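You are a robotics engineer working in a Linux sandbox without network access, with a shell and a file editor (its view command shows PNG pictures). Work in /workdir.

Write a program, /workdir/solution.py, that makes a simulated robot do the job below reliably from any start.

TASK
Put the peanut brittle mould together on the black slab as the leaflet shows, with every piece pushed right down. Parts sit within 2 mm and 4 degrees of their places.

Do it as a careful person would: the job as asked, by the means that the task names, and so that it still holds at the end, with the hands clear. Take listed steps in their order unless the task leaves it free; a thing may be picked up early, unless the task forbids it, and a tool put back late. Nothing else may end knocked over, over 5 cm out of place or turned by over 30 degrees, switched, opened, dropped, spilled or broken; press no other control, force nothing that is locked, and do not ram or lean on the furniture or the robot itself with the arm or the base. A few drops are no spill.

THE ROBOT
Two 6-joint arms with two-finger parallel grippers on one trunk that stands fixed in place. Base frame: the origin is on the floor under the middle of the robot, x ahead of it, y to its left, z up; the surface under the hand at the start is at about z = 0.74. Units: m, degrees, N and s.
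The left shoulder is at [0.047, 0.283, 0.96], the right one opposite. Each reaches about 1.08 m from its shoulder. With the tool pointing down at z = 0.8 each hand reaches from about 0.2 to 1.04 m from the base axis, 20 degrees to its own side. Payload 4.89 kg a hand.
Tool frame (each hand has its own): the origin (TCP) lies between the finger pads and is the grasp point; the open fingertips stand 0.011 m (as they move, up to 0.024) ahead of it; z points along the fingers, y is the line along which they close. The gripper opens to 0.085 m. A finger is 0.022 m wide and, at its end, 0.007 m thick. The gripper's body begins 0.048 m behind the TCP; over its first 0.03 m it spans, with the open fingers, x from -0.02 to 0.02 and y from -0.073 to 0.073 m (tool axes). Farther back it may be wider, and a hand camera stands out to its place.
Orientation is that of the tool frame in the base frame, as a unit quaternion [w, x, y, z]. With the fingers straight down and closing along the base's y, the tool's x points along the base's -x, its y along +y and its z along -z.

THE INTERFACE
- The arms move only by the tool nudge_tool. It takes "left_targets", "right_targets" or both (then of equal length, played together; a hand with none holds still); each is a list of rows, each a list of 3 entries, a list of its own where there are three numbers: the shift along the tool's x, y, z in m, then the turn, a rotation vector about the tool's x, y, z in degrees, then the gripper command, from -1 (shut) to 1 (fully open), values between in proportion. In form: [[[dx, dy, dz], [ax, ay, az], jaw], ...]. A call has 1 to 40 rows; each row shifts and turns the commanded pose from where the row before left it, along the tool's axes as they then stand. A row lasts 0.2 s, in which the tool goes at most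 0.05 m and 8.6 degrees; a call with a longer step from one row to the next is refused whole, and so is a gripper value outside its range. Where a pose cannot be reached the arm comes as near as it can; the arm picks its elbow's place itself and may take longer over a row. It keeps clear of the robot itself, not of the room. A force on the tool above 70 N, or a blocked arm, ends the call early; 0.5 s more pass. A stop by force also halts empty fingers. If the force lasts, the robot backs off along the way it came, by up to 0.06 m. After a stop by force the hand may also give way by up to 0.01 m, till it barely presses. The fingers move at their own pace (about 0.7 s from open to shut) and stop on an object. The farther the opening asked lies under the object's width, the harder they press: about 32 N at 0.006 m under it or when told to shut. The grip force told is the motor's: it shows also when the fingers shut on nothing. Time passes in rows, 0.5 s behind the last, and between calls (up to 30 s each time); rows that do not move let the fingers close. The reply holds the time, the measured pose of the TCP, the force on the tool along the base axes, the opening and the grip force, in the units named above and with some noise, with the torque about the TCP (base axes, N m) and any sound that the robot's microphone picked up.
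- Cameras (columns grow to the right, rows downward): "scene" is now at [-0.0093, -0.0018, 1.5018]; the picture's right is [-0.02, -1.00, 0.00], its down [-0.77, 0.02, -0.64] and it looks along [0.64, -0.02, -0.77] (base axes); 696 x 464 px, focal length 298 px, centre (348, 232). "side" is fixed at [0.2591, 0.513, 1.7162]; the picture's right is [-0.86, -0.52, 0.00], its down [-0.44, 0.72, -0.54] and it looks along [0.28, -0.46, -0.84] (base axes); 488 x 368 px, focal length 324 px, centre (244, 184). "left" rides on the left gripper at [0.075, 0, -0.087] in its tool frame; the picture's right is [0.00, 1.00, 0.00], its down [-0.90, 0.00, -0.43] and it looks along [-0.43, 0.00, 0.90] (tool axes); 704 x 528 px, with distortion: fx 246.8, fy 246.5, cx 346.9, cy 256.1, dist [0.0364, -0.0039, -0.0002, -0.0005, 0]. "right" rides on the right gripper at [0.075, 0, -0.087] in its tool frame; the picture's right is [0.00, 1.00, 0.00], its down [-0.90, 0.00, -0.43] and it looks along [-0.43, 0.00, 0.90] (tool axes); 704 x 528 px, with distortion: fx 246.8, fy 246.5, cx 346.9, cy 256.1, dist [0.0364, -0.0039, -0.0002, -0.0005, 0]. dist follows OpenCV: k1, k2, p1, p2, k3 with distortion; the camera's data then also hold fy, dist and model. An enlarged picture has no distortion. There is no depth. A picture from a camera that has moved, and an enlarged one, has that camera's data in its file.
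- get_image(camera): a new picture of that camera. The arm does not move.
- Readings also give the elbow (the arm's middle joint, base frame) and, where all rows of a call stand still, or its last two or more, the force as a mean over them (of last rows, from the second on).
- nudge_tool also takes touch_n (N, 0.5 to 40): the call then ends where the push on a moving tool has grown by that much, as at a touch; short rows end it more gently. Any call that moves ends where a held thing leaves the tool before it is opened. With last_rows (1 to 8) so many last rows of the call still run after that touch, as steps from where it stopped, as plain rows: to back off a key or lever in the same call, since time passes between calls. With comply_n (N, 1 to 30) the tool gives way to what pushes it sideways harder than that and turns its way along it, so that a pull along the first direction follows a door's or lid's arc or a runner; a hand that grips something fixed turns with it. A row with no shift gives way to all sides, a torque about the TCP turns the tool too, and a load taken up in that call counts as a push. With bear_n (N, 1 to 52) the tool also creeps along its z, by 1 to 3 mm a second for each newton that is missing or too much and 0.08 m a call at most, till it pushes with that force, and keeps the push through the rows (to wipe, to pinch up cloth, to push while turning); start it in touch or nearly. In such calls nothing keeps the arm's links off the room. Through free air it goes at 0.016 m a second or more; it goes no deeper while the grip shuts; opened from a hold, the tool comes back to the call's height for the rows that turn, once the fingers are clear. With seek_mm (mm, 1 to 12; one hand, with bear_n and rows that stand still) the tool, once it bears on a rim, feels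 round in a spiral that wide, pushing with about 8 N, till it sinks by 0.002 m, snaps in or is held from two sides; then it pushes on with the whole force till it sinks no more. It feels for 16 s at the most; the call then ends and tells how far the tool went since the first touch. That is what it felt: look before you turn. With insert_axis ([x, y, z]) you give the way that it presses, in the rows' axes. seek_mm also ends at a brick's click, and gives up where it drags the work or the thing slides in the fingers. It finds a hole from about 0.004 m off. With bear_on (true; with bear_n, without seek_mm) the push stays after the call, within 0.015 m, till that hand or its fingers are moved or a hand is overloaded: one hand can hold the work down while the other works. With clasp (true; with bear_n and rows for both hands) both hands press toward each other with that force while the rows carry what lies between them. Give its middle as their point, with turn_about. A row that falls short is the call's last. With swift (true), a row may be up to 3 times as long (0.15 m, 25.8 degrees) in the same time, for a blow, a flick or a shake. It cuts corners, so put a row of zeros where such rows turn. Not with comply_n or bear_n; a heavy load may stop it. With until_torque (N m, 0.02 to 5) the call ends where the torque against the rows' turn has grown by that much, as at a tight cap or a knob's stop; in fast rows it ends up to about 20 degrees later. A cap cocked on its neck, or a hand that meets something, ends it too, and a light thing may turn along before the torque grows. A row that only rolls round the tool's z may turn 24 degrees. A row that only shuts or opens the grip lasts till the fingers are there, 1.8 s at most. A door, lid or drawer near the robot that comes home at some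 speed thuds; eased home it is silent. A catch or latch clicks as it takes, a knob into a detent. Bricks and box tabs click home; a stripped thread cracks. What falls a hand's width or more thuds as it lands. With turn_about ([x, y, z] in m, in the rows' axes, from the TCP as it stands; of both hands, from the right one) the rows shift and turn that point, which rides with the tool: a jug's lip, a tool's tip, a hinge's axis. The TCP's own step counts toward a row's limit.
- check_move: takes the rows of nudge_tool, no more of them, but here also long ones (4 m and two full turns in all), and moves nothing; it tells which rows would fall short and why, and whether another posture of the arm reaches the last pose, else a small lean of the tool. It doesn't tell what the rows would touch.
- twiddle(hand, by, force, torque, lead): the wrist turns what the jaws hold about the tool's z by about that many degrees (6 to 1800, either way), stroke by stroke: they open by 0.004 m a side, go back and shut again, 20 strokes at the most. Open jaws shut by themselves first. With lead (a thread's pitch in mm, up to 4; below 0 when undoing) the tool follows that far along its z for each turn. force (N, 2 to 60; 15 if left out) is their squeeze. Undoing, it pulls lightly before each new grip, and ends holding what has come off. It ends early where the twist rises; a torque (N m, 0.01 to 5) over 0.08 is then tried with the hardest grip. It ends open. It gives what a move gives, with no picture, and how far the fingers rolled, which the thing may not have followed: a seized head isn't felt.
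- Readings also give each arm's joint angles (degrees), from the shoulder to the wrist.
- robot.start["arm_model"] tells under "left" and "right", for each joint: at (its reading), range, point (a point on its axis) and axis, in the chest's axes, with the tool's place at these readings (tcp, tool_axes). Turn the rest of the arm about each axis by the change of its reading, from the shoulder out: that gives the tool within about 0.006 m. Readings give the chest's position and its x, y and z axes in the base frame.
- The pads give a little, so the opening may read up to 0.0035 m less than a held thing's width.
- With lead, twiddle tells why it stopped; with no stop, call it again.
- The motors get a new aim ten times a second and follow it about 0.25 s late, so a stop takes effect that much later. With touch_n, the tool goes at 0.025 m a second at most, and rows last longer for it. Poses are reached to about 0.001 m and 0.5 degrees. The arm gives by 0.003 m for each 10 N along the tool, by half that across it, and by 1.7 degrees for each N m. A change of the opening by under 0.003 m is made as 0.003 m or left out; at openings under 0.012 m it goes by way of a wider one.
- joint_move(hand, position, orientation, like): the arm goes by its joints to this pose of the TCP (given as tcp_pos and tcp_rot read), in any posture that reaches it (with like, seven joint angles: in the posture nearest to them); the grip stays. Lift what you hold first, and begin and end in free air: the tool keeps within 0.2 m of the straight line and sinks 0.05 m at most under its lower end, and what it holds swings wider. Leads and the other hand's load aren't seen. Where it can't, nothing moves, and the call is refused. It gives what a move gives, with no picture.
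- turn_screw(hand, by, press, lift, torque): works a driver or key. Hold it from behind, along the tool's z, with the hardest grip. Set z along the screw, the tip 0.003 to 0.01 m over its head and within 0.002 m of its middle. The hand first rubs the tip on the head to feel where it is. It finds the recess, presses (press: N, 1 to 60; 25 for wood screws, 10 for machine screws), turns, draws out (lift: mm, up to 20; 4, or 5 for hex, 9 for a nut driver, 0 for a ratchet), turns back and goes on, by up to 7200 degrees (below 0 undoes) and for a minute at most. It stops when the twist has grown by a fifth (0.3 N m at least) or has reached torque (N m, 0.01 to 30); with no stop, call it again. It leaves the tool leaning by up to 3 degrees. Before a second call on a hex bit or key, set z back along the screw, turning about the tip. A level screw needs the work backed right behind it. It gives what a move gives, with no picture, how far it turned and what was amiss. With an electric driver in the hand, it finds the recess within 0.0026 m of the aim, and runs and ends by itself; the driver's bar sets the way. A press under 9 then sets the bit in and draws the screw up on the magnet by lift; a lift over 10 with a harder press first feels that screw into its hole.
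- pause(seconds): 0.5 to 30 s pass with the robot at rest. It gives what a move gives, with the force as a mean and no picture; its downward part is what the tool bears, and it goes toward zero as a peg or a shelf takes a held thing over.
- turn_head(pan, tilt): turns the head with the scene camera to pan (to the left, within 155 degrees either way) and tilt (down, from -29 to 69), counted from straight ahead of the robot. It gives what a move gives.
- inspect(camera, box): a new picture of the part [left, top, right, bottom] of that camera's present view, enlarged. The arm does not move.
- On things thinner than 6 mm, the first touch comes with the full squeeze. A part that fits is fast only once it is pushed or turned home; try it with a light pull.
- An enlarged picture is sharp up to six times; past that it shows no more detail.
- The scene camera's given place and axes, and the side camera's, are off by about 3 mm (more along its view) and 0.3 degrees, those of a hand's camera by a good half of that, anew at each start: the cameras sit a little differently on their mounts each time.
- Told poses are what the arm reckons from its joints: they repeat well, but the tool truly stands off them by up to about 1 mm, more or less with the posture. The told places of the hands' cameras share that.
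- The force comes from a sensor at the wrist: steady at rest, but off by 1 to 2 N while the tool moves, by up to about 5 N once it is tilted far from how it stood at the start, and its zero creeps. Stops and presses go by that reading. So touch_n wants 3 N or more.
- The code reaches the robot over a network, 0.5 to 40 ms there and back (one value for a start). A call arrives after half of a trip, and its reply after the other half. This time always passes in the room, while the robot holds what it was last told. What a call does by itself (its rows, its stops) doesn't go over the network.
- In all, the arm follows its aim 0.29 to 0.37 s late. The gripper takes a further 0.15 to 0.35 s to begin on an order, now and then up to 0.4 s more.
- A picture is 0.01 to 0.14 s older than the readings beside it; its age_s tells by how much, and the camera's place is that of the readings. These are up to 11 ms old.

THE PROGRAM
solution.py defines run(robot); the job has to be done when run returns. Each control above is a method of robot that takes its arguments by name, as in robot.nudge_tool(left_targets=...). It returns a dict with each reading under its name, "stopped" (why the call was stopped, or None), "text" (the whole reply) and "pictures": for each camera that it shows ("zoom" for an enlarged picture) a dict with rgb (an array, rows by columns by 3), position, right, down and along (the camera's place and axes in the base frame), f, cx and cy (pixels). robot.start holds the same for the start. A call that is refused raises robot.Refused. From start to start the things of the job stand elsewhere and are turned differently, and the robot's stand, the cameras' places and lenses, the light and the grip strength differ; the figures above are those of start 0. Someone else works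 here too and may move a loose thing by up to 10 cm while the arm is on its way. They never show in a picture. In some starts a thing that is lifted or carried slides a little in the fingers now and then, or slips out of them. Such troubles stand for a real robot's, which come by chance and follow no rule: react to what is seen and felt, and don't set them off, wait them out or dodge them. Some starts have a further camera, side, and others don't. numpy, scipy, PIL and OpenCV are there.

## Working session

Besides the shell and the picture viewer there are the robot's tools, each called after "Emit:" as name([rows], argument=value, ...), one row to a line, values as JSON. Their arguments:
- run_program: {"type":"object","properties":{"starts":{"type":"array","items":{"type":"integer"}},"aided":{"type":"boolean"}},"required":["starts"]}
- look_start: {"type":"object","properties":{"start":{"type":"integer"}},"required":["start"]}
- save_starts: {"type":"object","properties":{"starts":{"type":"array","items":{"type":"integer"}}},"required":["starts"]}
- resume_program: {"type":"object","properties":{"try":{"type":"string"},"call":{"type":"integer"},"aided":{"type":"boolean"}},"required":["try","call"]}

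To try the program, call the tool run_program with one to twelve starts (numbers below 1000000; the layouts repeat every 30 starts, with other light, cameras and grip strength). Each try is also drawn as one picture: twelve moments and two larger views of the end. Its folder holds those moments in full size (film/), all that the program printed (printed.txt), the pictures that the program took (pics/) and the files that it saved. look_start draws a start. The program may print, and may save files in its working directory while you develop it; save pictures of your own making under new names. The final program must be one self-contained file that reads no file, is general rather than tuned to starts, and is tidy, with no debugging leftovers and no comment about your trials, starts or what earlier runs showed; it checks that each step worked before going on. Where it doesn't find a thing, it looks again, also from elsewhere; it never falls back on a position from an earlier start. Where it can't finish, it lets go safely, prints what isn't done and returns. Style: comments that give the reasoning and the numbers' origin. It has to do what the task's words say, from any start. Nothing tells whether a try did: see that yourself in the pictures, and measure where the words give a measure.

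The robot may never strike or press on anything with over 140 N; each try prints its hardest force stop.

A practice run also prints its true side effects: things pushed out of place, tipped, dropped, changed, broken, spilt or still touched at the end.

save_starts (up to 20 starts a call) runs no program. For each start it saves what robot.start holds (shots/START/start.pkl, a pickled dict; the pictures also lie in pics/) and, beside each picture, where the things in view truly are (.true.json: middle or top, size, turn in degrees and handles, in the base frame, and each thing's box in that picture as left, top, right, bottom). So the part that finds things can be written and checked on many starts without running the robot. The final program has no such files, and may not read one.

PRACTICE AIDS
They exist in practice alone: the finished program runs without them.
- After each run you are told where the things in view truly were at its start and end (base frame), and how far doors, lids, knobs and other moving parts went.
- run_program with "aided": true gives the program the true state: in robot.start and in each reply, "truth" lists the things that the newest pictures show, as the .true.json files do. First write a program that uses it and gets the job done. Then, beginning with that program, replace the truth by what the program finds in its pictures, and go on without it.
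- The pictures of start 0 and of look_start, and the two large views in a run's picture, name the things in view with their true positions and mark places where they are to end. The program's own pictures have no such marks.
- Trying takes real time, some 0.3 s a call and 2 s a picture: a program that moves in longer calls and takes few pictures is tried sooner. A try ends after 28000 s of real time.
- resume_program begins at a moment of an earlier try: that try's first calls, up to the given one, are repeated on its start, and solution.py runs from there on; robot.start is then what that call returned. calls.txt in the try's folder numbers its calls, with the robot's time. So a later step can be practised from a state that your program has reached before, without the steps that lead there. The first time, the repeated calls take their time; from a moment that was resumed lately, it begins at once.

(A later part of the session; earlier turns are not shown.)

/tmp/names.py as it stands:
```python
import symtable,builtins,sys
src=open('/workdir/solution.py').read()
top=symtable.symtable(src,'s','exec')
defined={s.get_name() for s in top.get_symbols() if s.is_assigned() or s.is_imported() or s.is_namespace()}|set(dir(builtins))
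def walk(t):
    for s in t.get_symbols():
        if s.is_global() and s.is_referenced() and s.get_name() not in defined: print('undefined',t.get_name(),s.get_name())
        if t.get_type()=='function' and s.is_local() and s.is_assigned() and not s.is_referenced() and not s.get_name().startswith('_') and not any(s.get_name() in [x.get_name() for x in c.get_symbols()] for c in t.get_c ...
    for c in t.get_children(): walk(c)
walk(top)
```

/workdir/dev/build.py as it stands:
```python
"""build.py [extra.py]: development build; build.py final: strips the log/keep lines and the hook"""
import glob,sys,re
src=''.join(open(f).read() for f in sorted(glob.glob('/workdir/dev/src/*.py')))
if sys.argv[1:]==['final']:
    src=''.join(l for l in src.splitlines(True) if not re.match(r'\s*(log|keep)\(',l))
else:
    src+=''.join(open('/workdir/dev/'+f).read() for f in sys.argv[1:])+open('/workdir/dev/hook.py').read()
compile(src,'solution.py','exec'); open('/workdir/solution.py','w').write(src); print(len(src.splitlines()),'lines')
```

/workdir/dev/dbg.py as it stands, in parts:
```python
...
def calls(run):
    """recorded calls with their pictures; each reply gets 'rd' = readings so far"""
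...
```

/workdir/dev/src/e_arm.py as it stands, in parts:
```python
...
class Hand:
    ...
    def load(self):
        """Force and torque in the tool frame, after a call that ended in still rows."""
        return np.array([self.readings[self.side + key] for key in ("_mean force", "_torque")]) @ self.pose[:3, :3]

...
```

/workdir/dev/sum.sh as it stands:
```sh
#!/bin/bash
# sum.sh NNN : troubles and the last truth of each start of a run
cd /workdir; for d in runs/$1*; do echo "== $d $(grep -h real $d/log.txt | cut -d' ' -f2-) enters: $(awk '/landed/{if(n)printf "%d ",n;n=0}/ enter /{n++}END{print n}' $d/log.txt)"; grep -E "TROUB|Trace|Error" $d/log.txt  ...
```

Emit:
run_program(starts=[56,136,86,131,132,153,82,166,84,88], aided=true)

```text
start 56: the program ran to its end; ended at 1389 s after 601 calls; force stops 0; side effects: none; picture: runs/064_start56/film.png
truly, at the start (base frame, m): stone slab middle [0.635, 0.126, 0.759], turned -92.0 degrees; grooved rail middle [0.746, 0.552, 0.751], turned -177.0 degrees; grooved rail middle [0.688, 0.446, 0.764], turned 178.0 degrees; long divider middle [0.686, 0.398, 0.764], turned -2.0 degrees; long divider middle [0.685, 0.354, 0.764], turned -2.0 degrees; end wall middle [0.775, -0.276, 0.754], turned -98.0 degrees; end wall middle [0.597, -0.349, 0.754], turned 175.0 degrees; short divider middle [0.675, -0.075, 0.764], turned 0.0 degrees; short divider middle [0.675, -0.114, 0.764], turned 0.0 degrees; short divider middle [0.675, -0.153, 0.764], turned 0.0 degrees; short divider middle [0.675, -0.192, 0.764], turned 0.0 degrees; short divider middle [0.675, -0.231, 0.764], turned 0.0 degrees; divider board middle [0.675, -0.195, 0.75], turned -90.0 degrees; rail board middle [0.687,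 0.428, 0.75], turned -92.0 degrees; leaflet middle [0.97, 0.13, 0.873], turned -90.0 degrees
truly, at the end (base frame, m): stone slab middle [0.637, 0.127, 0.759], turned -92.0 degrees; grooved rail middle [0.564, 0.129, 0.772], turned -92.0 degrees; grooved rail middle [0.711, 0.125, 0.772], turned -92.0 degrees; long divider middle [0.659, 0.126, 0.772], turned 88.0 degrees; long divider middle [0.617, 0.127, 0.772], turned 88.0 degrees; end wall middle [0.634, 0.019, 0.772], turned 178.0 degrees; end wall middle [0.641, 0.235, 0.772], turned 178.0 degrees; short divider middle [0.64, 0.197, 0.772], turned -2.0 degrees; short divider middle [0.639, 0.162, 0.772], turned -2.0 degrees; short divider middle [0.638, 0.127, 0.772], turned -2.0 degrees; short divider middle [0.637, 0.092, 0.772], turned -2.0 degrees; short divider middle [0.636, 0.057, 0.772], turned -2.0 degrees; napkin middle [0.457, -0.579, 0.755], its own corners [[0.482, -0.554, 0.74], [0.526, -0.614, 0.759], [0.469, -0.71, 0.741], [0.345, -0.489, 0.741]], 38% lying open; rail board middle [0.687, 0.428, 0.75], turned -92.0 degrees

start 136: the program ran to its end; ended at 1589 s after 687 calls; force stops 1, the hardest at 70 N; side effects: none; picture: runs/064_start136/film.png
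truly, at the start (base frame, m): stone slab middle [0.65, 0.134, 0.759], turned -88.0 degrees; grooved rail middle [0.698, 0.555, 0.754], turned -3.0 degrees; grooved rail middle [0.665, 0.438, 0.764], turned 180.0 degrees; long divider middle [0.665, 0.39, 0.764], turned 0.0 degrees; long divider middle [0.665, 0.346, 0.764], turned 0.0 degrees; end wall middle [0.621, -0.33, 0.764], turned 1.0 degrees; end wall middle [0.581, -0.39, 0.754], turned 170.0 degrees; short divider middle [0.637, -0.07, 0.764], turned 6.0 degrees; short divider middle [0.641, -0.109, 0.764], turned 6.0 degrees; short divider middle [0.645, -0.148, 0.764], turned 6.0 degrees; short divider middle [0.65, -0.187, 0.764], turned 6.0 degrees; short divider middle [0.654, -0.225, 0.764], turned 6.0 degrees; divider board middle [0.65, -0.19, 0.75], turned -84.0 degrees; rail board middle [0.665, 0.42, 0.75], turned -90.0 degrees; leaflet middle [0.92, 0.13, 0.873], turned -90.0 degrees
truly, at the end (base frame, m): stone slab middle [0.652, 0.134, 0.759], turned -88.0 degrees; grooved rail middle [0.579, 0.131, 0.772], turned 92.0 degrees; grooved rail middle [0.725, 0.137, 0.772], turned -88.0 degrees; long divider middle [0.632, 0.134, 0.772], turned -88.0 degrees; long divider middle [0.674, 0.135, 0.772], turned -88.0 degrees; end wall middle [0.648, 0.242, 0.772], turned -178.0 degrees; end wall middle [0.657, 0.026, 0.772], turned -178.0 degrees; short divider middle [0.65, 0.204, 0.772], turned 2.0 degrees; short divider middle [0.652, 0.169, 0.772], turned 2.0 degrees; short divider middle [0.653, 0.134, 0.772], turned 2.0 degrees; short divider middle [0.654, 0.099, 0.772], turned 2.0 degrees; short divider middle [0.656, 0.065, 0.772], turned 2.0 degrees; napkin middle [0.406, -0.579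, 0.755], its own corners [[0.432, -0.554, 0.74], [0.476, -0.614, 0.759], [0.418, -0.71, 0.741], [0.295, -0.489, 0.741]], 38% lying open; rail board middle [0.665, 0.42, 0.75], turned -90.0 degrees; divider board middle [0.65, -0.184, 0.75], turned -84.0 degrees

start 86: the program ran to its end; ended at 1466 s after 625 calls; force stops 0; side effects: none; picture: runs/064_start86/film.png
truly, at the start (base frame, m): stone slab middle [0.635, 0.126, 0.759], turned -92.0 degrees; grooved rail middle [0.746, 0.552, 0.751], turned -177.0 degrees; grooved rail middle [0.688, 0.446, 0.764], turned 178.0 degrees; long divider middle [0.687, 0.398, 0.764], turned -2.0 degrees; long divider middle [0.685, 0.354, 0.764], turned -2.0 degrees; end wall middle [0.775, -0.276, 0.754], turned -98.0 degrees; end wall middle [0.597, -0.349, 0.754], turned 175.0 degrees; short divider middle [0.675, -0.075, 0.764], turned 0.0 degrees; short divider middle [0.675, -0.114, 0.764], turned 0.0 degrees; short divider middle [0.675, -0.153, 0.764], turned 0.0 degrees; short divider middle [0.675, -0.192, 0.764], turned 0.0 degrees; short divider middle [0.675, -0.231, 0.764], turned 0.0 degrees; divider board middle [0.675, -0.195, 0.75], turned -90.0 degrees; rail board middle [0.687, 0.428, 0.75], turned -92.0 degrees; leaflet middle [0.97, 0.13, 0.873], turned -90.0 degrees
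truly, at the end (base frame, m): stone slab middle [0.638, 0.127, 0.759], turned -92.0 degrees; grooved rail middle [0.565, 0.129, 0.772], turned -92.0 degrees; grooved rail middle [0.711, 0.124, 0.772], turned -92.0 degrees; long divider middle [0.618, 0.127, 0.772], turned 88.0 degrees; long divider middle [0.66, 0.126, 0.772], turned 88.0 degrees; end wall middle [0.635, 0.019, 0.772], turned 178.0 degrees; end wall middle [0.642, 0.235, 0.772], turned 178.0 degrees; short divider middle [0.641, 0.197, 0.772], turned -2.0 degrees; short divider middle [0.64, 0.162, 0.772], turned -2.0 degrees; short divider middle [0.639, 0.127, 0.772], turned -2.0 degrees; short divider middle [0.637, 0.092, 0.772], turned -2.0 degrees; short divider middle [0.636, 0.057, 0.772], turned -2.0 degrees; napkin middle [0.456, -0.579, 0.755], its own corners [[0.482, -0.554, 0.74], [0.526, -0.614, 0.759], [0.468, -0.71, 0.741], [0.345, -0.489, 0.741]], 38% lying open; rail board middle [0.687, 0.428, 0.75], turned -92.0 degrees

start 131: the program ran to its end; ended at 1302 s after 585 calls; force stops 1, the hardest at 70 N; side effects: none; picture: runs/064_start131/film.png
truly, at the start (base frame, m): stone slab middle [0.653, 0.099, 0.759], turned -90.0 degrees; grooved rail middle [0.653, 0.504, 0.76], turned -161.0 degrees; grooved rail middle [0.647, 0.397, 0.764], turned -177.0 degrees; long divider middle [0.649, 0.349, 0.764], turned 3.0 degrees; long divider middle [0.651, 0.305, 0.764], turned 3.0 degrees; end wall middle [0.747, -0.246, 0.754], turned 97.0 degrees; end wall middle [0.54, -0.416, 0.745], turned 16.0 degrees; short divider middle [0.625, -0.125, 0.764], turned 0.0 degrees; short divider middle [0.625, -0.164, 0.764], turned 0.0 degrees;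 short divider middle [0.625, -0.203, 0.764], turned 0.0 degrees; short divider middle [0.625, -0.242, 0.764], turned 0.0 degrees; short divider middle [0.625, -0.281, 0.764], turned 0.0 degrees; rail board middle [0.647, 0.379, 0.75], turned -87.0 degrees; divider board middle [0.625, -0.245, 0.75], turned -90.0 degrees; leaflet middle [0.922, 0.047, 0.873], turned -90.0 degrees
truly, at the end (base frame, m): stone slab middle [0.655, 0.1, 0.759], turned -90.0 degrees; grooved rail middle [0.582, 0.1, 0.772], turned 90.0 degrees; grooved rail middle [0.728, 0.1, 0.772], turned -90.0 degrees; long divider middle [0.634, 0.1, 0.772], turned 90.0 degrees; long divider middle [0.676, 0.1, 0.772], turned 90.0 degrees; end wall middle [0.655, 0.208, 0.772], turned -180.0 degrees; end wall middle [0.655, -0.008, 0.772], turned 180.0 degrees; short divider middle [0.655, 0.17, 0.772], turned 0.0 degrees; short divider middle [0.655, 0.135, 0.772], turned 0.0 degrees; short divider middle [0.655, 0.1, 0.772], turned 0.0 degrees; short divider middle [0.655, 0.065, 0.772], turned 0.0 degrees; short divider middle [0.656, 0.03, 0.772], turned 0.0 degrees; napkin middle [0.407, -0.629, 0.755], its own corners [[0.432, -0.604, 0.74], [0.476, -0.664, 0.759], [0.419, -0.76, 0.741], [0.295, -0.539, 0.741]], 38% lying open; rail board middle [0.647, 0.379, 0.75], turned -87.0 degrees; divider board middle [0.625, -0.241, 0.75], turned -90.0 degrees

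start 132: the program ran to its end; ended at 1361 s after 606 calls; force stops 0; side effects: none; picture: runs/064_start132/film.png
truly, at the start (base frame, m): stone slab middle [0.639, 0.132, 0.759], turned -85.0 degrees; grooved rail middle [0.651, 0.584, 0.76], turned 45.0 degrees; grooved rail middle [0.65, 0.438, 0.764], turned 175.0 degrees; long divider middle [0.646, 0.39, 0.764], turned -5.0 degrees; long divider middle [0.642, 0.346, 0.764], turned -5.0 degrees; end wall middle [0.529, -0.266, 0.754], turned 90.0 degrees; end wall middle [0.62, -0.382, 0.76], turned -77.0 degrees; short divider middle [0.625, -0.075, 0.764], turned 0.0 degrees; short divider middle [0.625, -0.114, 0.764], turned 0.0 degrees; short divider middle [0.625, -0.153, 0.764], turned 0.0 degrees; short divider middle [0.625, -0.192, 0.764], turned 0.0 degrees; short divider middle [0.625, -0.231, 0.764], turned 0.0 degrees; rail board middle [0.648, 0.42, 0.75], turned -95.0 degrees; divider board middle [0.625, -0.195, 0.75], turned -90.0 degrees; leaflet middle [0.92, 0.13, 0.873], turned -90.0 degrees; napkin middle [0.406, -0.579, 0.755], its own corners [[0.432, -0.554, 0.74], [0.476, -0.614, 0.759], [0.418, -0.71, 0.741], [0.295, -0.489, 0.741]], 38% lying open
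truly, at the end (base frame, m): stone slab middle [0.64, 0.132, 0.759], turned -85.0 degrees; grooved rail middle [0.567, 0.127, 0.772], turned 95.0 degrees; grooved rail middle [0.713, 0.138, 0.772], turned -85.0 degrees; long divider middle [0.62, 0.131, 0.772], turned -85.0 degrees; long divider middle [0.662, 0.134, 0.772], turned -85.0 degrees; end wall middle [0.632, 0.24, 0.772], turned 5.0 degrees; end wall middle [0.649, 0.025, 0.772], turned 5.0 degrees; short divider middle [0.635, 0.202, 0.772], turned 5.0 degrees; short divider middle [0.638, 0.167, 0.772], turned 4.0 degrees; short divider middle [0.641, 0.133, 0.772], turned 5.0 degrees; short divider middle [0.647, 0.063, 0.772], turned 5.0 degrees; short divider middle [0.644, 0.098, 0.772], turned 5.0 degrees; napkin middle [0.406, -0.579, 0.755], its own corners [[0.432, -0.554, 0.74], [0.476, -0.614, 0.759], [0.418, -0.71, 0.741], [0.295, -0.489, 0.741]], 38% lying open; rail board middle [0.648, 0.423, 0.75], turned -95.0 degrees; divider board middle [0.625, -0.189, 0.75], turned -90.0 degrees

start 153: the program ran to its end; ended at 1454 s after 633 calls; force stops 0; side effects: none; picture: runs/064_start153/film.png
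truly, at the start (base frame, m): stone slab middle [0.744, 0.13, 0.759], turned -85.0 degrees; grooved rail middle [0.665, 0.538, 0.761], turned -25.0 degrees; grooved rail middle [0.744, 0.432, 0.764], turned -178.0 degrees; long divider middle [0.746, 0.384, 0.764], turned 2.0 degrees; long divider middle [0.747, 0.34, 0.764], turned 2.0 degrees; end wall middle [0.749, -0.354, 0.762], turned -100.0 degrees; end wall middle [0.665, -0.387, 0.754], turned 135.0 degrees; short divider middle [0.725, -0.075, 0.764], turned 0.0 degrees; short divider middle [0.725, -0.114, 0.764], turned 0.0 degrees; short divider middle [0.725, -0.153, 0.764], turned 0.0 degrees; short divider middle [0.725, -0.192, 0.764], turned 0.0 degrees; short divider middle [0.725, -0.231, 0.764], turned 0.0 degrees; divider board middle [0.725, -0.195, 0.75], turned -90.0 degrees; rail board middle [0.745, 0.414, 0.75], turned -88.0 degrees
truly, at the end (base frame, m): stone slab middle [0.746, 0.131, 0.759], turned -85.0 degrees; grooved rail middle [0.674, 0.124, 0.772], turned 95.0 degrees; grooved rail middle [0.819, 0.138, 0.772], turned -85.0 degrees; long divider middle [0.726, 0.129, 0.772], turned -84.0 degrees; long divider middle [0.768, 0.133, 0.772], turned -84.0 degrees; end wall middle [0.736, 0.238, 0.772], turned -174.0 degrees; end wall middle [0.757, 0.023, 0.772], turned -174.0 degrees; short divider middle [0.74, 0.2, 0.772], turned 6.0 degrees; short divider middle [0.744, 0.166, 0.772], turned 6.0 degrees; short divider middle [0.747, 0.131, 0.772], turned 6.0 degrees; short divider middle [0.75, 0.096, 0.772], turned 6.0 degrees; short divider middle [0.754, 0.061, 0.772], turned 6.0 degrees; napkin middle [0.506, -0.579, 0.755], its own corners [[0.532, -0.554, 0.74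], [0.576, -0.614, 0.759], [0.518, -0.71, 0.741], [0.395, -0.489, 0.741]], 38% lying open

start 82: the program ran to its end; ended at 1200 s after 526 calls; force stops 0; side effects: none; picture: runs/064_start82/film.png
truly, at the start (base frame, m): stone slab middle [0.66, 0.078, 0.759], turned -85.0 degrees; grooved rail middle [0.685, 0.532, 0.754], turned -3.0 degrees; grooved rail middle [0.678, 0.384, 0.764], turned -175.0 degrees; long divider middle [0.682, 0.337, 0.764], turned 5.0 degrees; long divider middle [0.686, 0.293, 0.764], turned 5.0 degrees; end wall middle [0.561, -0.38, 0.745], turned 84.0 degrees; end wall middle [0.64, -0.421, 0.761], turned -84.0 degrees; short divider middle [0.675, -0.125, 0.764], turned 0.0 degrees; short divider middle [0.675, -0.164, 0.764], turned 0.0 degrees; short divider middle [0.675, -0.203, 0.764], turned 0.0 degrees; short divider middle [0.675, -0.242, 0.764], turned 0.0 degrees; short divider middle [0.675, -0.281, 0.764], turned 0.0 degrees; divider board middle [0.675, -0.245, 0.75], turned -90.0 degrees; rail board middle [0.679, 0.366, 0.75], turned -85.0 degrees
truly, at the end (base frame, m): stone slab middle [0.661, 0.078, 0.759], turned -85.0 degrees; grooved rail middle [0.588, 0.072, 0.772], turned 95.0 degrees; grooved rail middle [0.734, 0.084, 0.772], turned -85.0 degrees; long divider middle [0.641, 0.077, 0.772], turned -85.0 degrees; long divider middle [0.682, 0.08, 0.772], turned -85.0 degrees; end wall middle [0.67, -0.029, 0.772], turned 5.0 degrees; end wall middle [0.652, 0.186, 0.772], turned 5.0 degrees; short divider middle [0.656, 0.148, 0.772], turned 5.0 degrees; short divider middle [0.659, 0.113, 0.772], turned 5.0 degrees; short divider middle [0.662, 0.078, 0.772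], turned 5.0 degrees; short divider middle [0.665, 0.043, 0.772], turned 5.0 degrees; short divider middle [0.668, 0.009, 0.772], turned 5.0 degrees; napkin middle [0.456, -0.629, 0.755], its own corners [[0.482, -0.604, 0.74], [0.526, -0.664, 0.759], [0.468, -0.76, 0.741], [0.345, -0.539, 0.741]], 38% lying open; rail board middle [0.679, 0.367, 0.75], turned -85.0 degrees; divider board middle [0.675, -0.244, 0.75], turned -90.0 degrees

start 166: the program ran to its end; ended at 1180 s after 514 calls; force stops 0; side effects: none; picture: runs/064_start166/film.png
truly, at the start (base frame, m): stone slab middle [0.65, 0.134, 0.759], turned -88.0 degrees; grooved rail middle [0.698, 0.555, 0.754], turned -3.0 degrees; grooved rail middle [0.665, 0.438, 0.764], turned 180.0 degrees; long divider middle [0.665, 0.39, 0.764], turned 0.0 degrees; long divider middle [0.665, 0.346, 0.764], turned 0.0 degrees; end wall middle [0.621, -0.33, 0.764], turned 1.0 degrees; end wall middle [0.581, -0.39, 0.754], turned 170.0 degrees; short divider middle [0.637, -0.07, 0.764], turned 6.0 degrees; short divider middle [0.641, -0.109, 0.764], turned 6.0 degrees; short divider middle [0.645, -0.148, 0.764], turned 6.0 degrees; short divider middle [0.65, -0.187, 0.764], turned 6.0 degrees; short divider middle [0.654, -0.225, 0.764], turned 6.0 degrees; rail board middle [0.665, 0.42, 0.75], turned -90.0 degrees; divider board middle [0.65, -0.19, 0.75], turned -84.0 degrees; leaflet middle [0.92, 0.13, 0.873], turned -90.0 degrees
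truly, at the end (base frame, m): stone slab middle [0.651, 0.134, 0.759], turned -88.0 degrees; grooved rail middle [0.579, 0.131, 0.772], turned 92.0 degrees; grooved rail middle [0.725, 0.137, 0.772], turned -88.0 degrees; long divider middle [0.631, 0.133, 0.772], turned -88.0 degrees; long divider middle [0.673, 0.135, 0.772], turned -88.0 degrees; end wall middle [0.656, 0.026, 0.772], turned 2.0 degrees; end wall middle [0.647, 0.242, 0.772], turned -178.0 degrees; short divider middle [0.649, 0.204, 0.772], turned 2.0 degrees; short divider middle [0.65, 0.169, 0.772], turned 2.0 degrees; short divider middle [0.652, 0.134, 0.772], turned 2.0 degrees; short divider middle [0.653, 0.1, 0.772], turned 2.0 degrees; short divider middle [0.655, 0.065, 0.772], turned 2.0 degrees; napkin middle [0.406, -0.579, 0.755], its own corners [[0.432, -0.554, 0.74], [0.476, -0.614, 0.759], [0.418, -0.71, 0.741], [0.295, -0.489, 0.741]], 38% lying open; rail board middle [0.665, 0.42, 0.75], turned -90.0 degrees; divider board middle [0.65, -0.19, 0.75], turned -84.0 degrees

start 84: the program ran to its end; ended at 1364 s after 601 calls; force stops 0; side effects: none; picture: runs/064_start84/film.png
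truly, at the start (base frame, m): stone slab middle [0.591, 0.188, 0.759], turned -85.0 degrees; grooved rail middle [0.553, 0.607, 0.76], turned 151.0 degrees; grooved rail middle [0.589, 0.485, 0.764], turned 179.0 degrees; long divider middle [0.588, 0.437, 0.764], turned -1.0 degrees; long divider middle [0.587, 0.393, 0.764], turned -1.0 degrees; end wall middle [0.53, 0.008, 0.754], turned 3.0 degrees; end wall middle [0.625, -0.332, 0.754], turned -178.0 degrees; short divider middle [0.575, -0.025, 0.764], turned 0.0 degrees; short divider middle [0.575, -0.064, 0.764], turned 0.0 degrees; short divider middle [0.575, -0.103, 0.764], turned 0.0 degrees; short divider middle [0.575, -0.142, 0.764], turned 0.0 degrees; short divider middle [0.575, -0.181, 0.764], turned 0.0 degrees; divider board middle [0.575, -0.145, 0.75], turned -90.0 degrees; leaflet middle [0.87, 0.18, 0.873], turned -90.0 degrees; rail board middle [0.589, 0.467, 0.75], turned -91.0 degrees
truly, at the end (base frame, m): stone slab middle [0.594, 0.188, 0.759], turned -85.0 degrees; grooved rail middle [0.521, 0.183, 0.772], turned 95.0 degrees; grooved rail middle [0.667, 0.194, 0.772], turned -85.0 degrees; long divider middle [0.573, 0.187, 0.772], turned -85.0 degrees; long divider middle [0.615, 0.19, 0.772], turned -85.0 degrees; end wall middle [0.585, 0.296, 0.772], turned 5.0 degrees; end wall middle [0.603, 0.081, 0.772], turned -175.0 degrees; short divider middle [0.588, 0.258, 0.772], turned 5.0 degrees; short divider middle [0.591, 0.223, 0.772], turned 5.0 degrees; short divider middle [0.594, 0.189, 0.772], turned 5.0 degrees; short divider middle [0.597, 0.154, 0.772], turned 5.0 degrees; short divider middle [0.6, 0.119, 0.772], turned 5.0 degrees; rail board middle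 [0.588, 0.467, 0.75], turned -91.0 degrees; napkin middle [0.356, -0.529, 0.755], its own corners [[0.382, -0.504, 0.74], [0.426, -0.564, 0.759], [0.368, -0.66, 0.741], [0.245, -0.439, 0.741]], 38% lying open; divider board middle [0.575, -0.145, 0.75], turned -90.0 degrees

start 88: the program ran to its end; ended at 1388 s after 604 calls; force stops 0; side effects: none; picture: runs/064_start88/film.png
truly, at the start (base frame, m): stone slab middle [0.565, -0.029, 0.759], turned -94.0 degrees; grooved rail middle [0.654, 0.4, 0.761], turned -34.0 degrees; grooved rail middle [0.593, 0.289, 0.764], turned 179.0 degrees; long divider middle [0.592, 0.241, 0.764], turned -1.0 degrees; long divider middle [0.591, 0.198, 0.764], turned -1.0 degrees; end wall middle [0.541, -0.53, 0.76], turned 79.0 degrees; end wall middle [0.464, -0.276, 0.745], turned 91.0 degrees; short divider middle [0.575, -0.225, 0.764], turned 0.0 degrees; short divider middle [0.575, -0.264, 0.764], turned 0.0 degrees; short divider middle [0.575, -0.303, 0.764], turned 0.0 degrees; short divider middle [0.575, -0.342, 0.764], turned 0.0 degrees; short divider middle [0.575, -0.381, 0.764], turned 0.0 degrees; rail board middle [0.592, 0.271, 0.75], turned -91.0 degrees; divider board middle [0.575, -0.345, 0.75], turned -90.0 degrees; leaflet middle [0.87, -0.021, 0.873], turned -90.0 degrees
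truly, at the end (base frame, m): stone slab middle [0.567, -0.029, 0.759], turned -94.0 degrees; grooved rail middle [0.495, -0.024, 0.772], turned 86.0 degrees; grooved rail middle [0.64, -0.034, 0.772], turned -94.0 degrees; long divider middle [0.547, -0.027, 0.772], turned 86.0 degrees; long divider middle [0.589, -0.03, 0.772], turned 86.0 degrees; end wall middle [0.575, 0.079, 0.772], turned -4.0 degrees; end wall middle [0.561, -0.137, 0.772], turned -4.0 degrees; short divider middle [0.57, 0.006, 0.772], turned -4.0 degrees; short divider middle [0.572, 0.041, 0.772], turned -4.0 degrees; short divider middle [0.568, -0.029, 0.772], turned -4.0 degrees; short divider middle [0.565, -0.064, 0.772], turned -4.0 degrees; short divider middle [0.563, -0.099, 0.772], turned -4.0 degrees; rail board middle [0.592, 0.271, 0.75], turned -91.0 degrees; napkin middle [0.357, -0.729, 0.755], its own corners [[0.382, -0.704, 0.74], [0.426, -0.764, 0.759], [0.369, -0.86, 0.741], [0.245, -0.639, 0.741]], 38% lying open; divider board middle [0.575, -0.344, 0.75], turned -90.0 degrees
```

```bash
cd /workdir; dev/sum.sh 064; python3 dev/t36.py 064; cat dev/t36.py
```

```text
== runs/064_start131 real 2862 cpu 46 sim 1301.7 enters: 1 1 1 1 2 2 1 1 1 1 1
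[228] TROUBLE the long divider has slipped out of the fingers
TRUE [0.655, 0.1] r0(-0 -0 0 t0) r1(0 -0 0 t0) e2(1 -0 0 t0) e3(-1 0 0 t2) l4(-0 -0 0 t0) l5(0 -0 0 t0) s6(0 -0 0 t0) s7(0 -0 0 t0) s8(0 -0 0 t0) s9(-0 0 0 t0) s10(-0 1 0 t0)
== runs/064_start132 real 2526 cpu 47 sim 1360.6 enters: 1 1 1 1 2 2 1 1 1 1 1
[86] TROUBLE the end wall has slipped out of the fingers
[281] TROUBLE the long divider has slipped out of the fingers
[417] TROUBLE the short divider has slipped out of the fingers
TRUE [0.64, 0.132] r0(-0 0 0 t0) r1(-1 -0 0 t0) e2(0 1 0 t1) e3(-1 0 0 t0) l4(-0 1 0 t1) l5(-1 1 0 t1) s6(-0 1 0 t0) s7(-0 1 0 t0) s8(-1 1 0 t1) s9(-1 1 0 t1) s10(-1 1 0 t0)
== runs/064_start136 real 3606 cpu 49 sim 1589.0 enters: 1 1 1 1 2 2 1 1 1 1 1
[86] TROUBLE the end wall has slipped out of the fingers
TRUE [0.652, 0.134] r0(-0 0 0 t0) r1(0 -0 0 t0) e2(0 0 0 t2) e3(-0 1 0 t0) l4(-0 1 0 t1) l5(-1 1 0 t1) s6(-0 1 0 t0) s7(0 1 0 t0) s8(0 1 0 t1) s9(0 1 0 t0) s10(-1 1 0 t1)
== runs/064_start153 real 3055 cpu 48 sim 1453.6 enters: 1 1 1 1 1 2 1 1 1 1 1
[59] TROUBLE the rail has slipped out of the fingers
[431] TROUBLE the short divider has slipped out of the fingers
TRUE [0.746, 0.131] r0(-0 0 0 t0) r1(0 1 0 t0) e2(1 0 0 t2) e3(0 1 0 t0) l4(0 1 0 t1) l5(0 1 0 t0) s6(1 1 0 t0) s7(-0 1 0 t0) s8(0 1 0 t0) s9(0 1 0 t1) s10(0 1 0 t0)
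== runs/064_start166 real 2177 cpu 40 sim 1180.0 enters: 1 1 1 1 2 2 1 1 1 1 1
TRUE [0.651, 0.134] r0(-0 1 0 t0) r1(0 1 0 t0) e2(0 0 0 t1) e3(-0 1 0 t0) l4(-0 1 0 t1) l5(0 1 0 t1) s6(-0 1 0 t0) s7(-0 0 0 t1) s8(0 1 0 t1) s9(-1 1 0 t1) s10(-1 1 0 t1)
== runs/064_start56 real 2964 cpu 55 sim 1388.9 enters: 1 1 1 1 2 2 1 1 1 1 1
[262] TROUBLE the long divider is not where it was
TRUE [0.637, 0.127] r0(-1 1 0 t0) r1(1 -0 0 t180) e2(0 0 0 t0) e3(-0 1 0 t2) l4(0 1 0 t0) l5(1 1 0 t0) s6(-0 1 0 t0) s7(-0 1 0 t0) s8(-0 1 0 t0) s9(-0 1 0 t0) s10(-0 1 0 t1)
== runs/064_start82 real 2225 cpu 40 sim 1199.9 enters: 1 1 1 1 1 2 1 1 1 1 1
[250] TROUBLE the long divider has slipped out of the fingers
TRUE [0.661, 0.078] r0(0 0 0 t0) r1(-0 -0 0 t0) e2(0 0 0 t1) e3(-1 -0 0 t0) l4(-0 0 0 t0) l5(-1 1 0 t0) s6(-0 1 0 t0) s7(-0 1 0 t0) s8(0 1 0 t0) s9(0 1 0 t0) s10(-1 1 0 t0)
== runs/064_start84 real 2899 cpu 42 sim 1363.6 enters: 1 1 1 1 5 2 1 1 1 1 1
TRUE [0.594, 0.188] r0(-0 0 0 t0) r1(-1 -0 0 t0) e2(0 -0 0 t0) e3(-1 0 0 t0) l4(-0 0 0 t0) l5(-1 -0 0 t0) s6(-0 -0 0 t0) s7(-0 -0 0 t0) s8(-1 0 0 t0) s9(-1 0 0 t0) s10(-1 0 0 t0)
== runs/064_start86 real 3245 cpu 42 sim 1466.2 enters: 1 1 2 1 1 1 1 1 1 1 1
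TRUE [0.638, 0.127] r0(0 0 0 t0) r1(1 -0 0 t180) e2(0 0 0 t0) e3(-0 1 0 t2) l4(0 1 0 t1) l5(1 1 0 t0) s6(-0 1 0 t0) s7(-0 1 0 t0) s8(-0 1 0 t0) s9(0 0 0 t0) s10(0 0 0 t0)
== runs/064_start88 real 2823 cpu 49 sim 1388.3 enters: 1 1 1 1 2 2 1 1 1 1 1
TRUE [0.567, -0.029] r0(0 0 0 t0) r1(-0 1 0 t0) e2(0 1 0 t0) e3(-0 1 0 t0) l4(-0 1 0 t0) l5(-1 1 0 t1) s6(-0 1 0 t1) s7(-0 1 0 t1) s8(-0 1 0 t0) s9(0 0 0 t0) s10(0 0 0 t0)
"""all replies that speak of leaning or blocked arms"""
import pickle,glob,re,sys
for f in sorted(glob.glob('/workdir/runs/'+(sys.argv[1] if sys.argv[1:] else '0')+'*/calls.pkl')):
    try: c=pickle.load(open(f,'rb'))
    except Exception as e: continue
    for n,(name,k,r) in enumerate(c):
        t=r.get('text','')
        for l in t.split('\n'):
            if re.search('leant|blocked|brush|touched|bump',l): print(f.split('/')[3],n,l[:140],r.get('left_joint angles'),r.get('left_tcp_pos'))
```

```bash
cd /workdir; for s in 132 136; do echo == $s; awk -F'[][]' '$2>=72 && $2<=110' runs/064_start$s/log.txt | cut -c1-200; done; python3 - <<'EOF'
import pickle
for s in (132,136):
    c=pickle.load(open(f'/workdir/runs/064_start{s}/calls.pkl','rb'))
    for n in range(80,88):
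        name,k,r=c[n]
        print(s,n,name,{a:(len(b) if isinstance(b,list) else b) for a,b in k.items()},r.get('time_s'),r.get('stopped'),r.get('right_finger_gap'),r.get('right_grasp_force'),r.get('right_tcp_pos'),r.get('left_finger_gap'))
EOF
```

```text
== 132
[74]    pressed 1 0.3 0.3
[77] mould [0.88 0.86] r(0.2 0.0|0.72) r(0.5 0.0|0.78)
[77]    TRUE [0.639, 0.132] r0(1 -1 0 t0) r1(0 -0 0 t0)
[77] choose left end wall      [ 528.7 -265.4  754. ] yaw  -90.09 pitch -0.20 roll   0.05 cost 6.9 hold [ 0.  0. 23.] [ 0.  0. -1.] 0.026 False
[79]    measure [79] end wall      [ 528.5 -267.1  752.7] yaw  -90.04 pitch -1.22 roll   0.08 moved [ 1.7 -0.2 -1.3] [0.85 0.74 0.95]
[81]    measure [81] end wall      [ 528.6 -267.2  753. ] yaw  -90.08 pitch -0.91 roll   0.10 moved [0.1 0.1 0.3] [0.86 0.64 0.95]
[84]    shut 0.0101 [-0.0002 -0.0001  0.0233]
[85]    weight [-0.7  0.6  1. ]
[86]       STOP t 192.7 stopped in row 20 (left hand): the held thing left the tool; the commanded pose is now the measured one
[86] TROUBLE the end wall has slipped out of the fingers
[91] slab slab          [638.4 132.3 749. ] yaw  -85.45 pitch  0.00 roll  -0.00 [0.71 0.68]
[97]    found end wall      [628.7 169.6 787.8] yaw   16.22 pitch -13.24 roll  -9.96 9.3
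[97] mould [0.85 0.86] r(0.3 0.0|0.68) r(0.3 0.0|0.65)
[97]    TRUE [0.639, 0.132] r0(1 -1 0 t0) r1(0 -0 0 t0) e2(70 -6 15 t16)
[97] choose left end wall      [628.7 169.6 787.8] yaw   16.22 pitch -13.24 roll  -9.96 cost 1.0 hold [ 0.  0. 19.] [ 0.  0. -1.] 0.026 False
[100]    measure [100] end wall      [629.7 169.3 787.8] yaw   16.27 pitch -12.21 roll  -9.79 moved [ 0.8 -0.5  0.2] [0.8  0.65 0.95]
[102]    measure [102] end wall      [629.7 169.3 787.5] yaw   16.29 pitch -12.20 roll  -9.77 moved [ 0.1  0.  -0.3] [0.79 0.49 0.95]
[105]    shut 0.0101 [ 0.0001 -0.0001  0.019 ]
[106]    weight [ 0.7 -0.   1.5]
[108]    line up: arm [ 0.96 -1.33  0.44] [-0.03 -0.14 -0.08] met 0.76
[108]       in hand [-0.32  0.17 -0.54] [-0.    0.1  -0.09] [0.8  0.55]
== 136
[74]    pressed 1 -0.0 -0.0
[77] mould [0.88 0.83] r(0.9 0.0|0.73) r(0.3 0.0|0.79)
[77]    TRUE [0.65, 0.134] r0(0 0 0 t0) r1(-0 -0 0 t0)
[77] choose left end wall      [ 583.  -389.5  753.7] yaw  170.54 pitch -0.05 roll   0.65 cost 10.6 hold [10. -5. 18.] [ 0.    0.26 -0.97] 0.026 False
[79]    measure [79] end wall      [ 582.3 -390.3  753.3] yaw  170.84 pitch -0.80 roll   0.54 moved [ 0.6  0.9 -0.4] [0.74 0.6  0.95]
[81]    measure [81] end wall      [ 582.3 -390.2  753.4] yaw  170.75 pitch -0.66 roll   0.43 moved [-0.  -0.1  0.1] [0.75 0.61 0.95]
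[84]    shut 0.01 [-0.0096  0.0005  0.0184]
[85]    weight [0.1 0.1 0.5]
[86]       STOP t 195.7 stopped in row 6 (left hand): the held thing left the tool; the commanded pose is now the measured one
[86] TROUBLE the end wall has slipped out of the fingers
[95]    gone end wall      [ 619.4 -329.   770.2] yaw    1.62 pitch  1.43 roll  -1.72 0.0
[95]    found end wall      [ 571.2 -384.1  745.8] yaw    2.40 pitch  0.32 roll -89.93 7.7
[95]    found end wall      [ 622.9 -345.   751.1] yaw    6.82 pitch  0.00 roll 115.89 7.1
[95] choose right end wall      [ 622.9 -345.   751.1] yaw    6.82 pitch  0.00 roll 115.89 cost 11.3 hold [46. 24. -2.] [ 0.   -1.    0.09] 0.044 False
[97]    measure [97] end wall      [ 621.8 -345.1  749.4] yaw    6.33 pitch  0.67 roll 115.67 moved [-1.1 -1.5  0.8] [0.61 0.59 0.95]
[99]    measure [99] end wall      [ 621.5 -345.1  749.4] yaw    6.59 pitch  0.33 roll 115.71 moved [-0.2 -0.1 -0. ] [0.68 0.57 0.95]
[102]    shut 0.0284 [ 0.0456 -0.0002  0.0238]
[103]    weight [ 0.  -0.2  0.9]
[103] hand over right [0. 1. 0.] 0.046 yaws -180 0
[106]    measure [106] end wall      [521.9 133.4 839.4] yaw -178.58 pitch -1.14 roll  44.77 moved [-2.  -1.9 -1.5] [0.74 0.61 0.95]
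[108]    measure [108] end wall      [521.7 133.  839.8] yaw -178.62 pitch -1.14 roll  44.78 moved [0.2 0.6 0. ] [0.76 0.48 0.95]
132 80 nudge_tool {'left_targets': 11} 178.9 None 0.0853 0.1 [0.4205, -0.3672, 1.0703] 0.026
132 81 inspect {'camera': 'left', 'box': 4} None None None None None None
132 82 nudge_tool {'left_targets': 1, 'touch_n': 5} 179.9 None 0.0853 0.0 [0.4205, -0.3672, 1.0703] 0.026
132 83 nudge_tool {'left_targets': 16, 'touch_n': 4} 183.8 None 0.0853 0.0 [0.4205, -0.3672, 1.0703] 0.026
132 84 nudge_tool {'left_targets': 1} 185.3 None 0.0853 0.0 [0.4204, -0.3672, 1.0703] 0.0101
132 85 nudge_tool {'left_targets': 11} 188.2 None 0.0853 0.1 [0.4205, -0.3672, 1.0704] 0.0101
132 86 nudge_tool {'left_targets': 23} 192.7 stopped in row 20 (left hand): the held thing left the tool; the commanded pose is now the measured one 0.0853 0.1 [0.4204, -0.3672, 1.0704] 0.0
132 87 nudge_tool {'left_targets': 1} 194.0 None 0.0853 0.1 [0.4204, -0.3672, 1.0704] 0.012
136 80 nudge_tool {'left_targets': 11} 184.6 None 0.0852 0.1 [0.4198, -0.3654, 1.0699] 0.026
136 81 inspect {'camera': 'left', 'box': 4} None None None None None None
136 82 nudge_tool {'left_targets': 1, 'touch_n': 5} 185.7 None 0.0852 0.0 [0.4198, -0.3654, 1.0699] 0.026
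136 83 nudge_tool {'left_targets': 16, 'touch_n': 4} 189.5 None 0.0852 0.0 [0.4198, -0.3654, 1.0699] 0.026
136 84 nudge_tool {'left_targets': 1} 191.0 None 0.0852 0.0 [0.4198, -0.3654, 1.0699] 0.01
136 85 nudge_tool {'left_targets': 11} 193.9 None 0.0852 0.2 [0.4198, -0.3654, 1.0699] 0.01
136 86 nudge_tool {'left_targets': 27} 195.7 stopped in row 6 (left hand): the held thing left the tool; the commanded pose is now the measured one 0.0852 0.1 [0.4197, -0.3656, 1.0699] 0.0
136 87 nudge_tool {'left_targets': 1} 196.9 None 0.0852 0.0 [0.4198, -0.3654, 1.0699] 0.012
```

```bash
cd /workdir; python3 dev/build.py final; cmp solution.py dev/final_064.py && echo same; python3 /tmp/names.py | grep -i undefined; awk 'length>116' solution.py | wc -l; grep -nE "\b(log|keep|show|true_held)\(|truth|open\(|setattr|'before'" solution.py; grep -n "print(" solution.py
```

```text
1981 lines
same
0
343:        r, g, b = cv2.split(np.log(self.rgb + 20))
514:    r, g, _ = np.moveaxis(np.log((rgb + 5) / np.median(rgb[valid] + 5, axis=0)), -1, 0)
520:    tint = np.log((rgb[..., 1] + 5) / (rgb[..., 2] + 5))
548:    green, valid, places = (np.moveaxis(a, 1 - axis, 0) for a in (np.log(rgb + 5) @ (-0.7, 1, -0.3), valid, places))
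1972:                print(f"The {hand.side} hand could not withdraw: {trouble}")
1980:        print(f"Not done, since {trouble}.  Not in the mould:",
```

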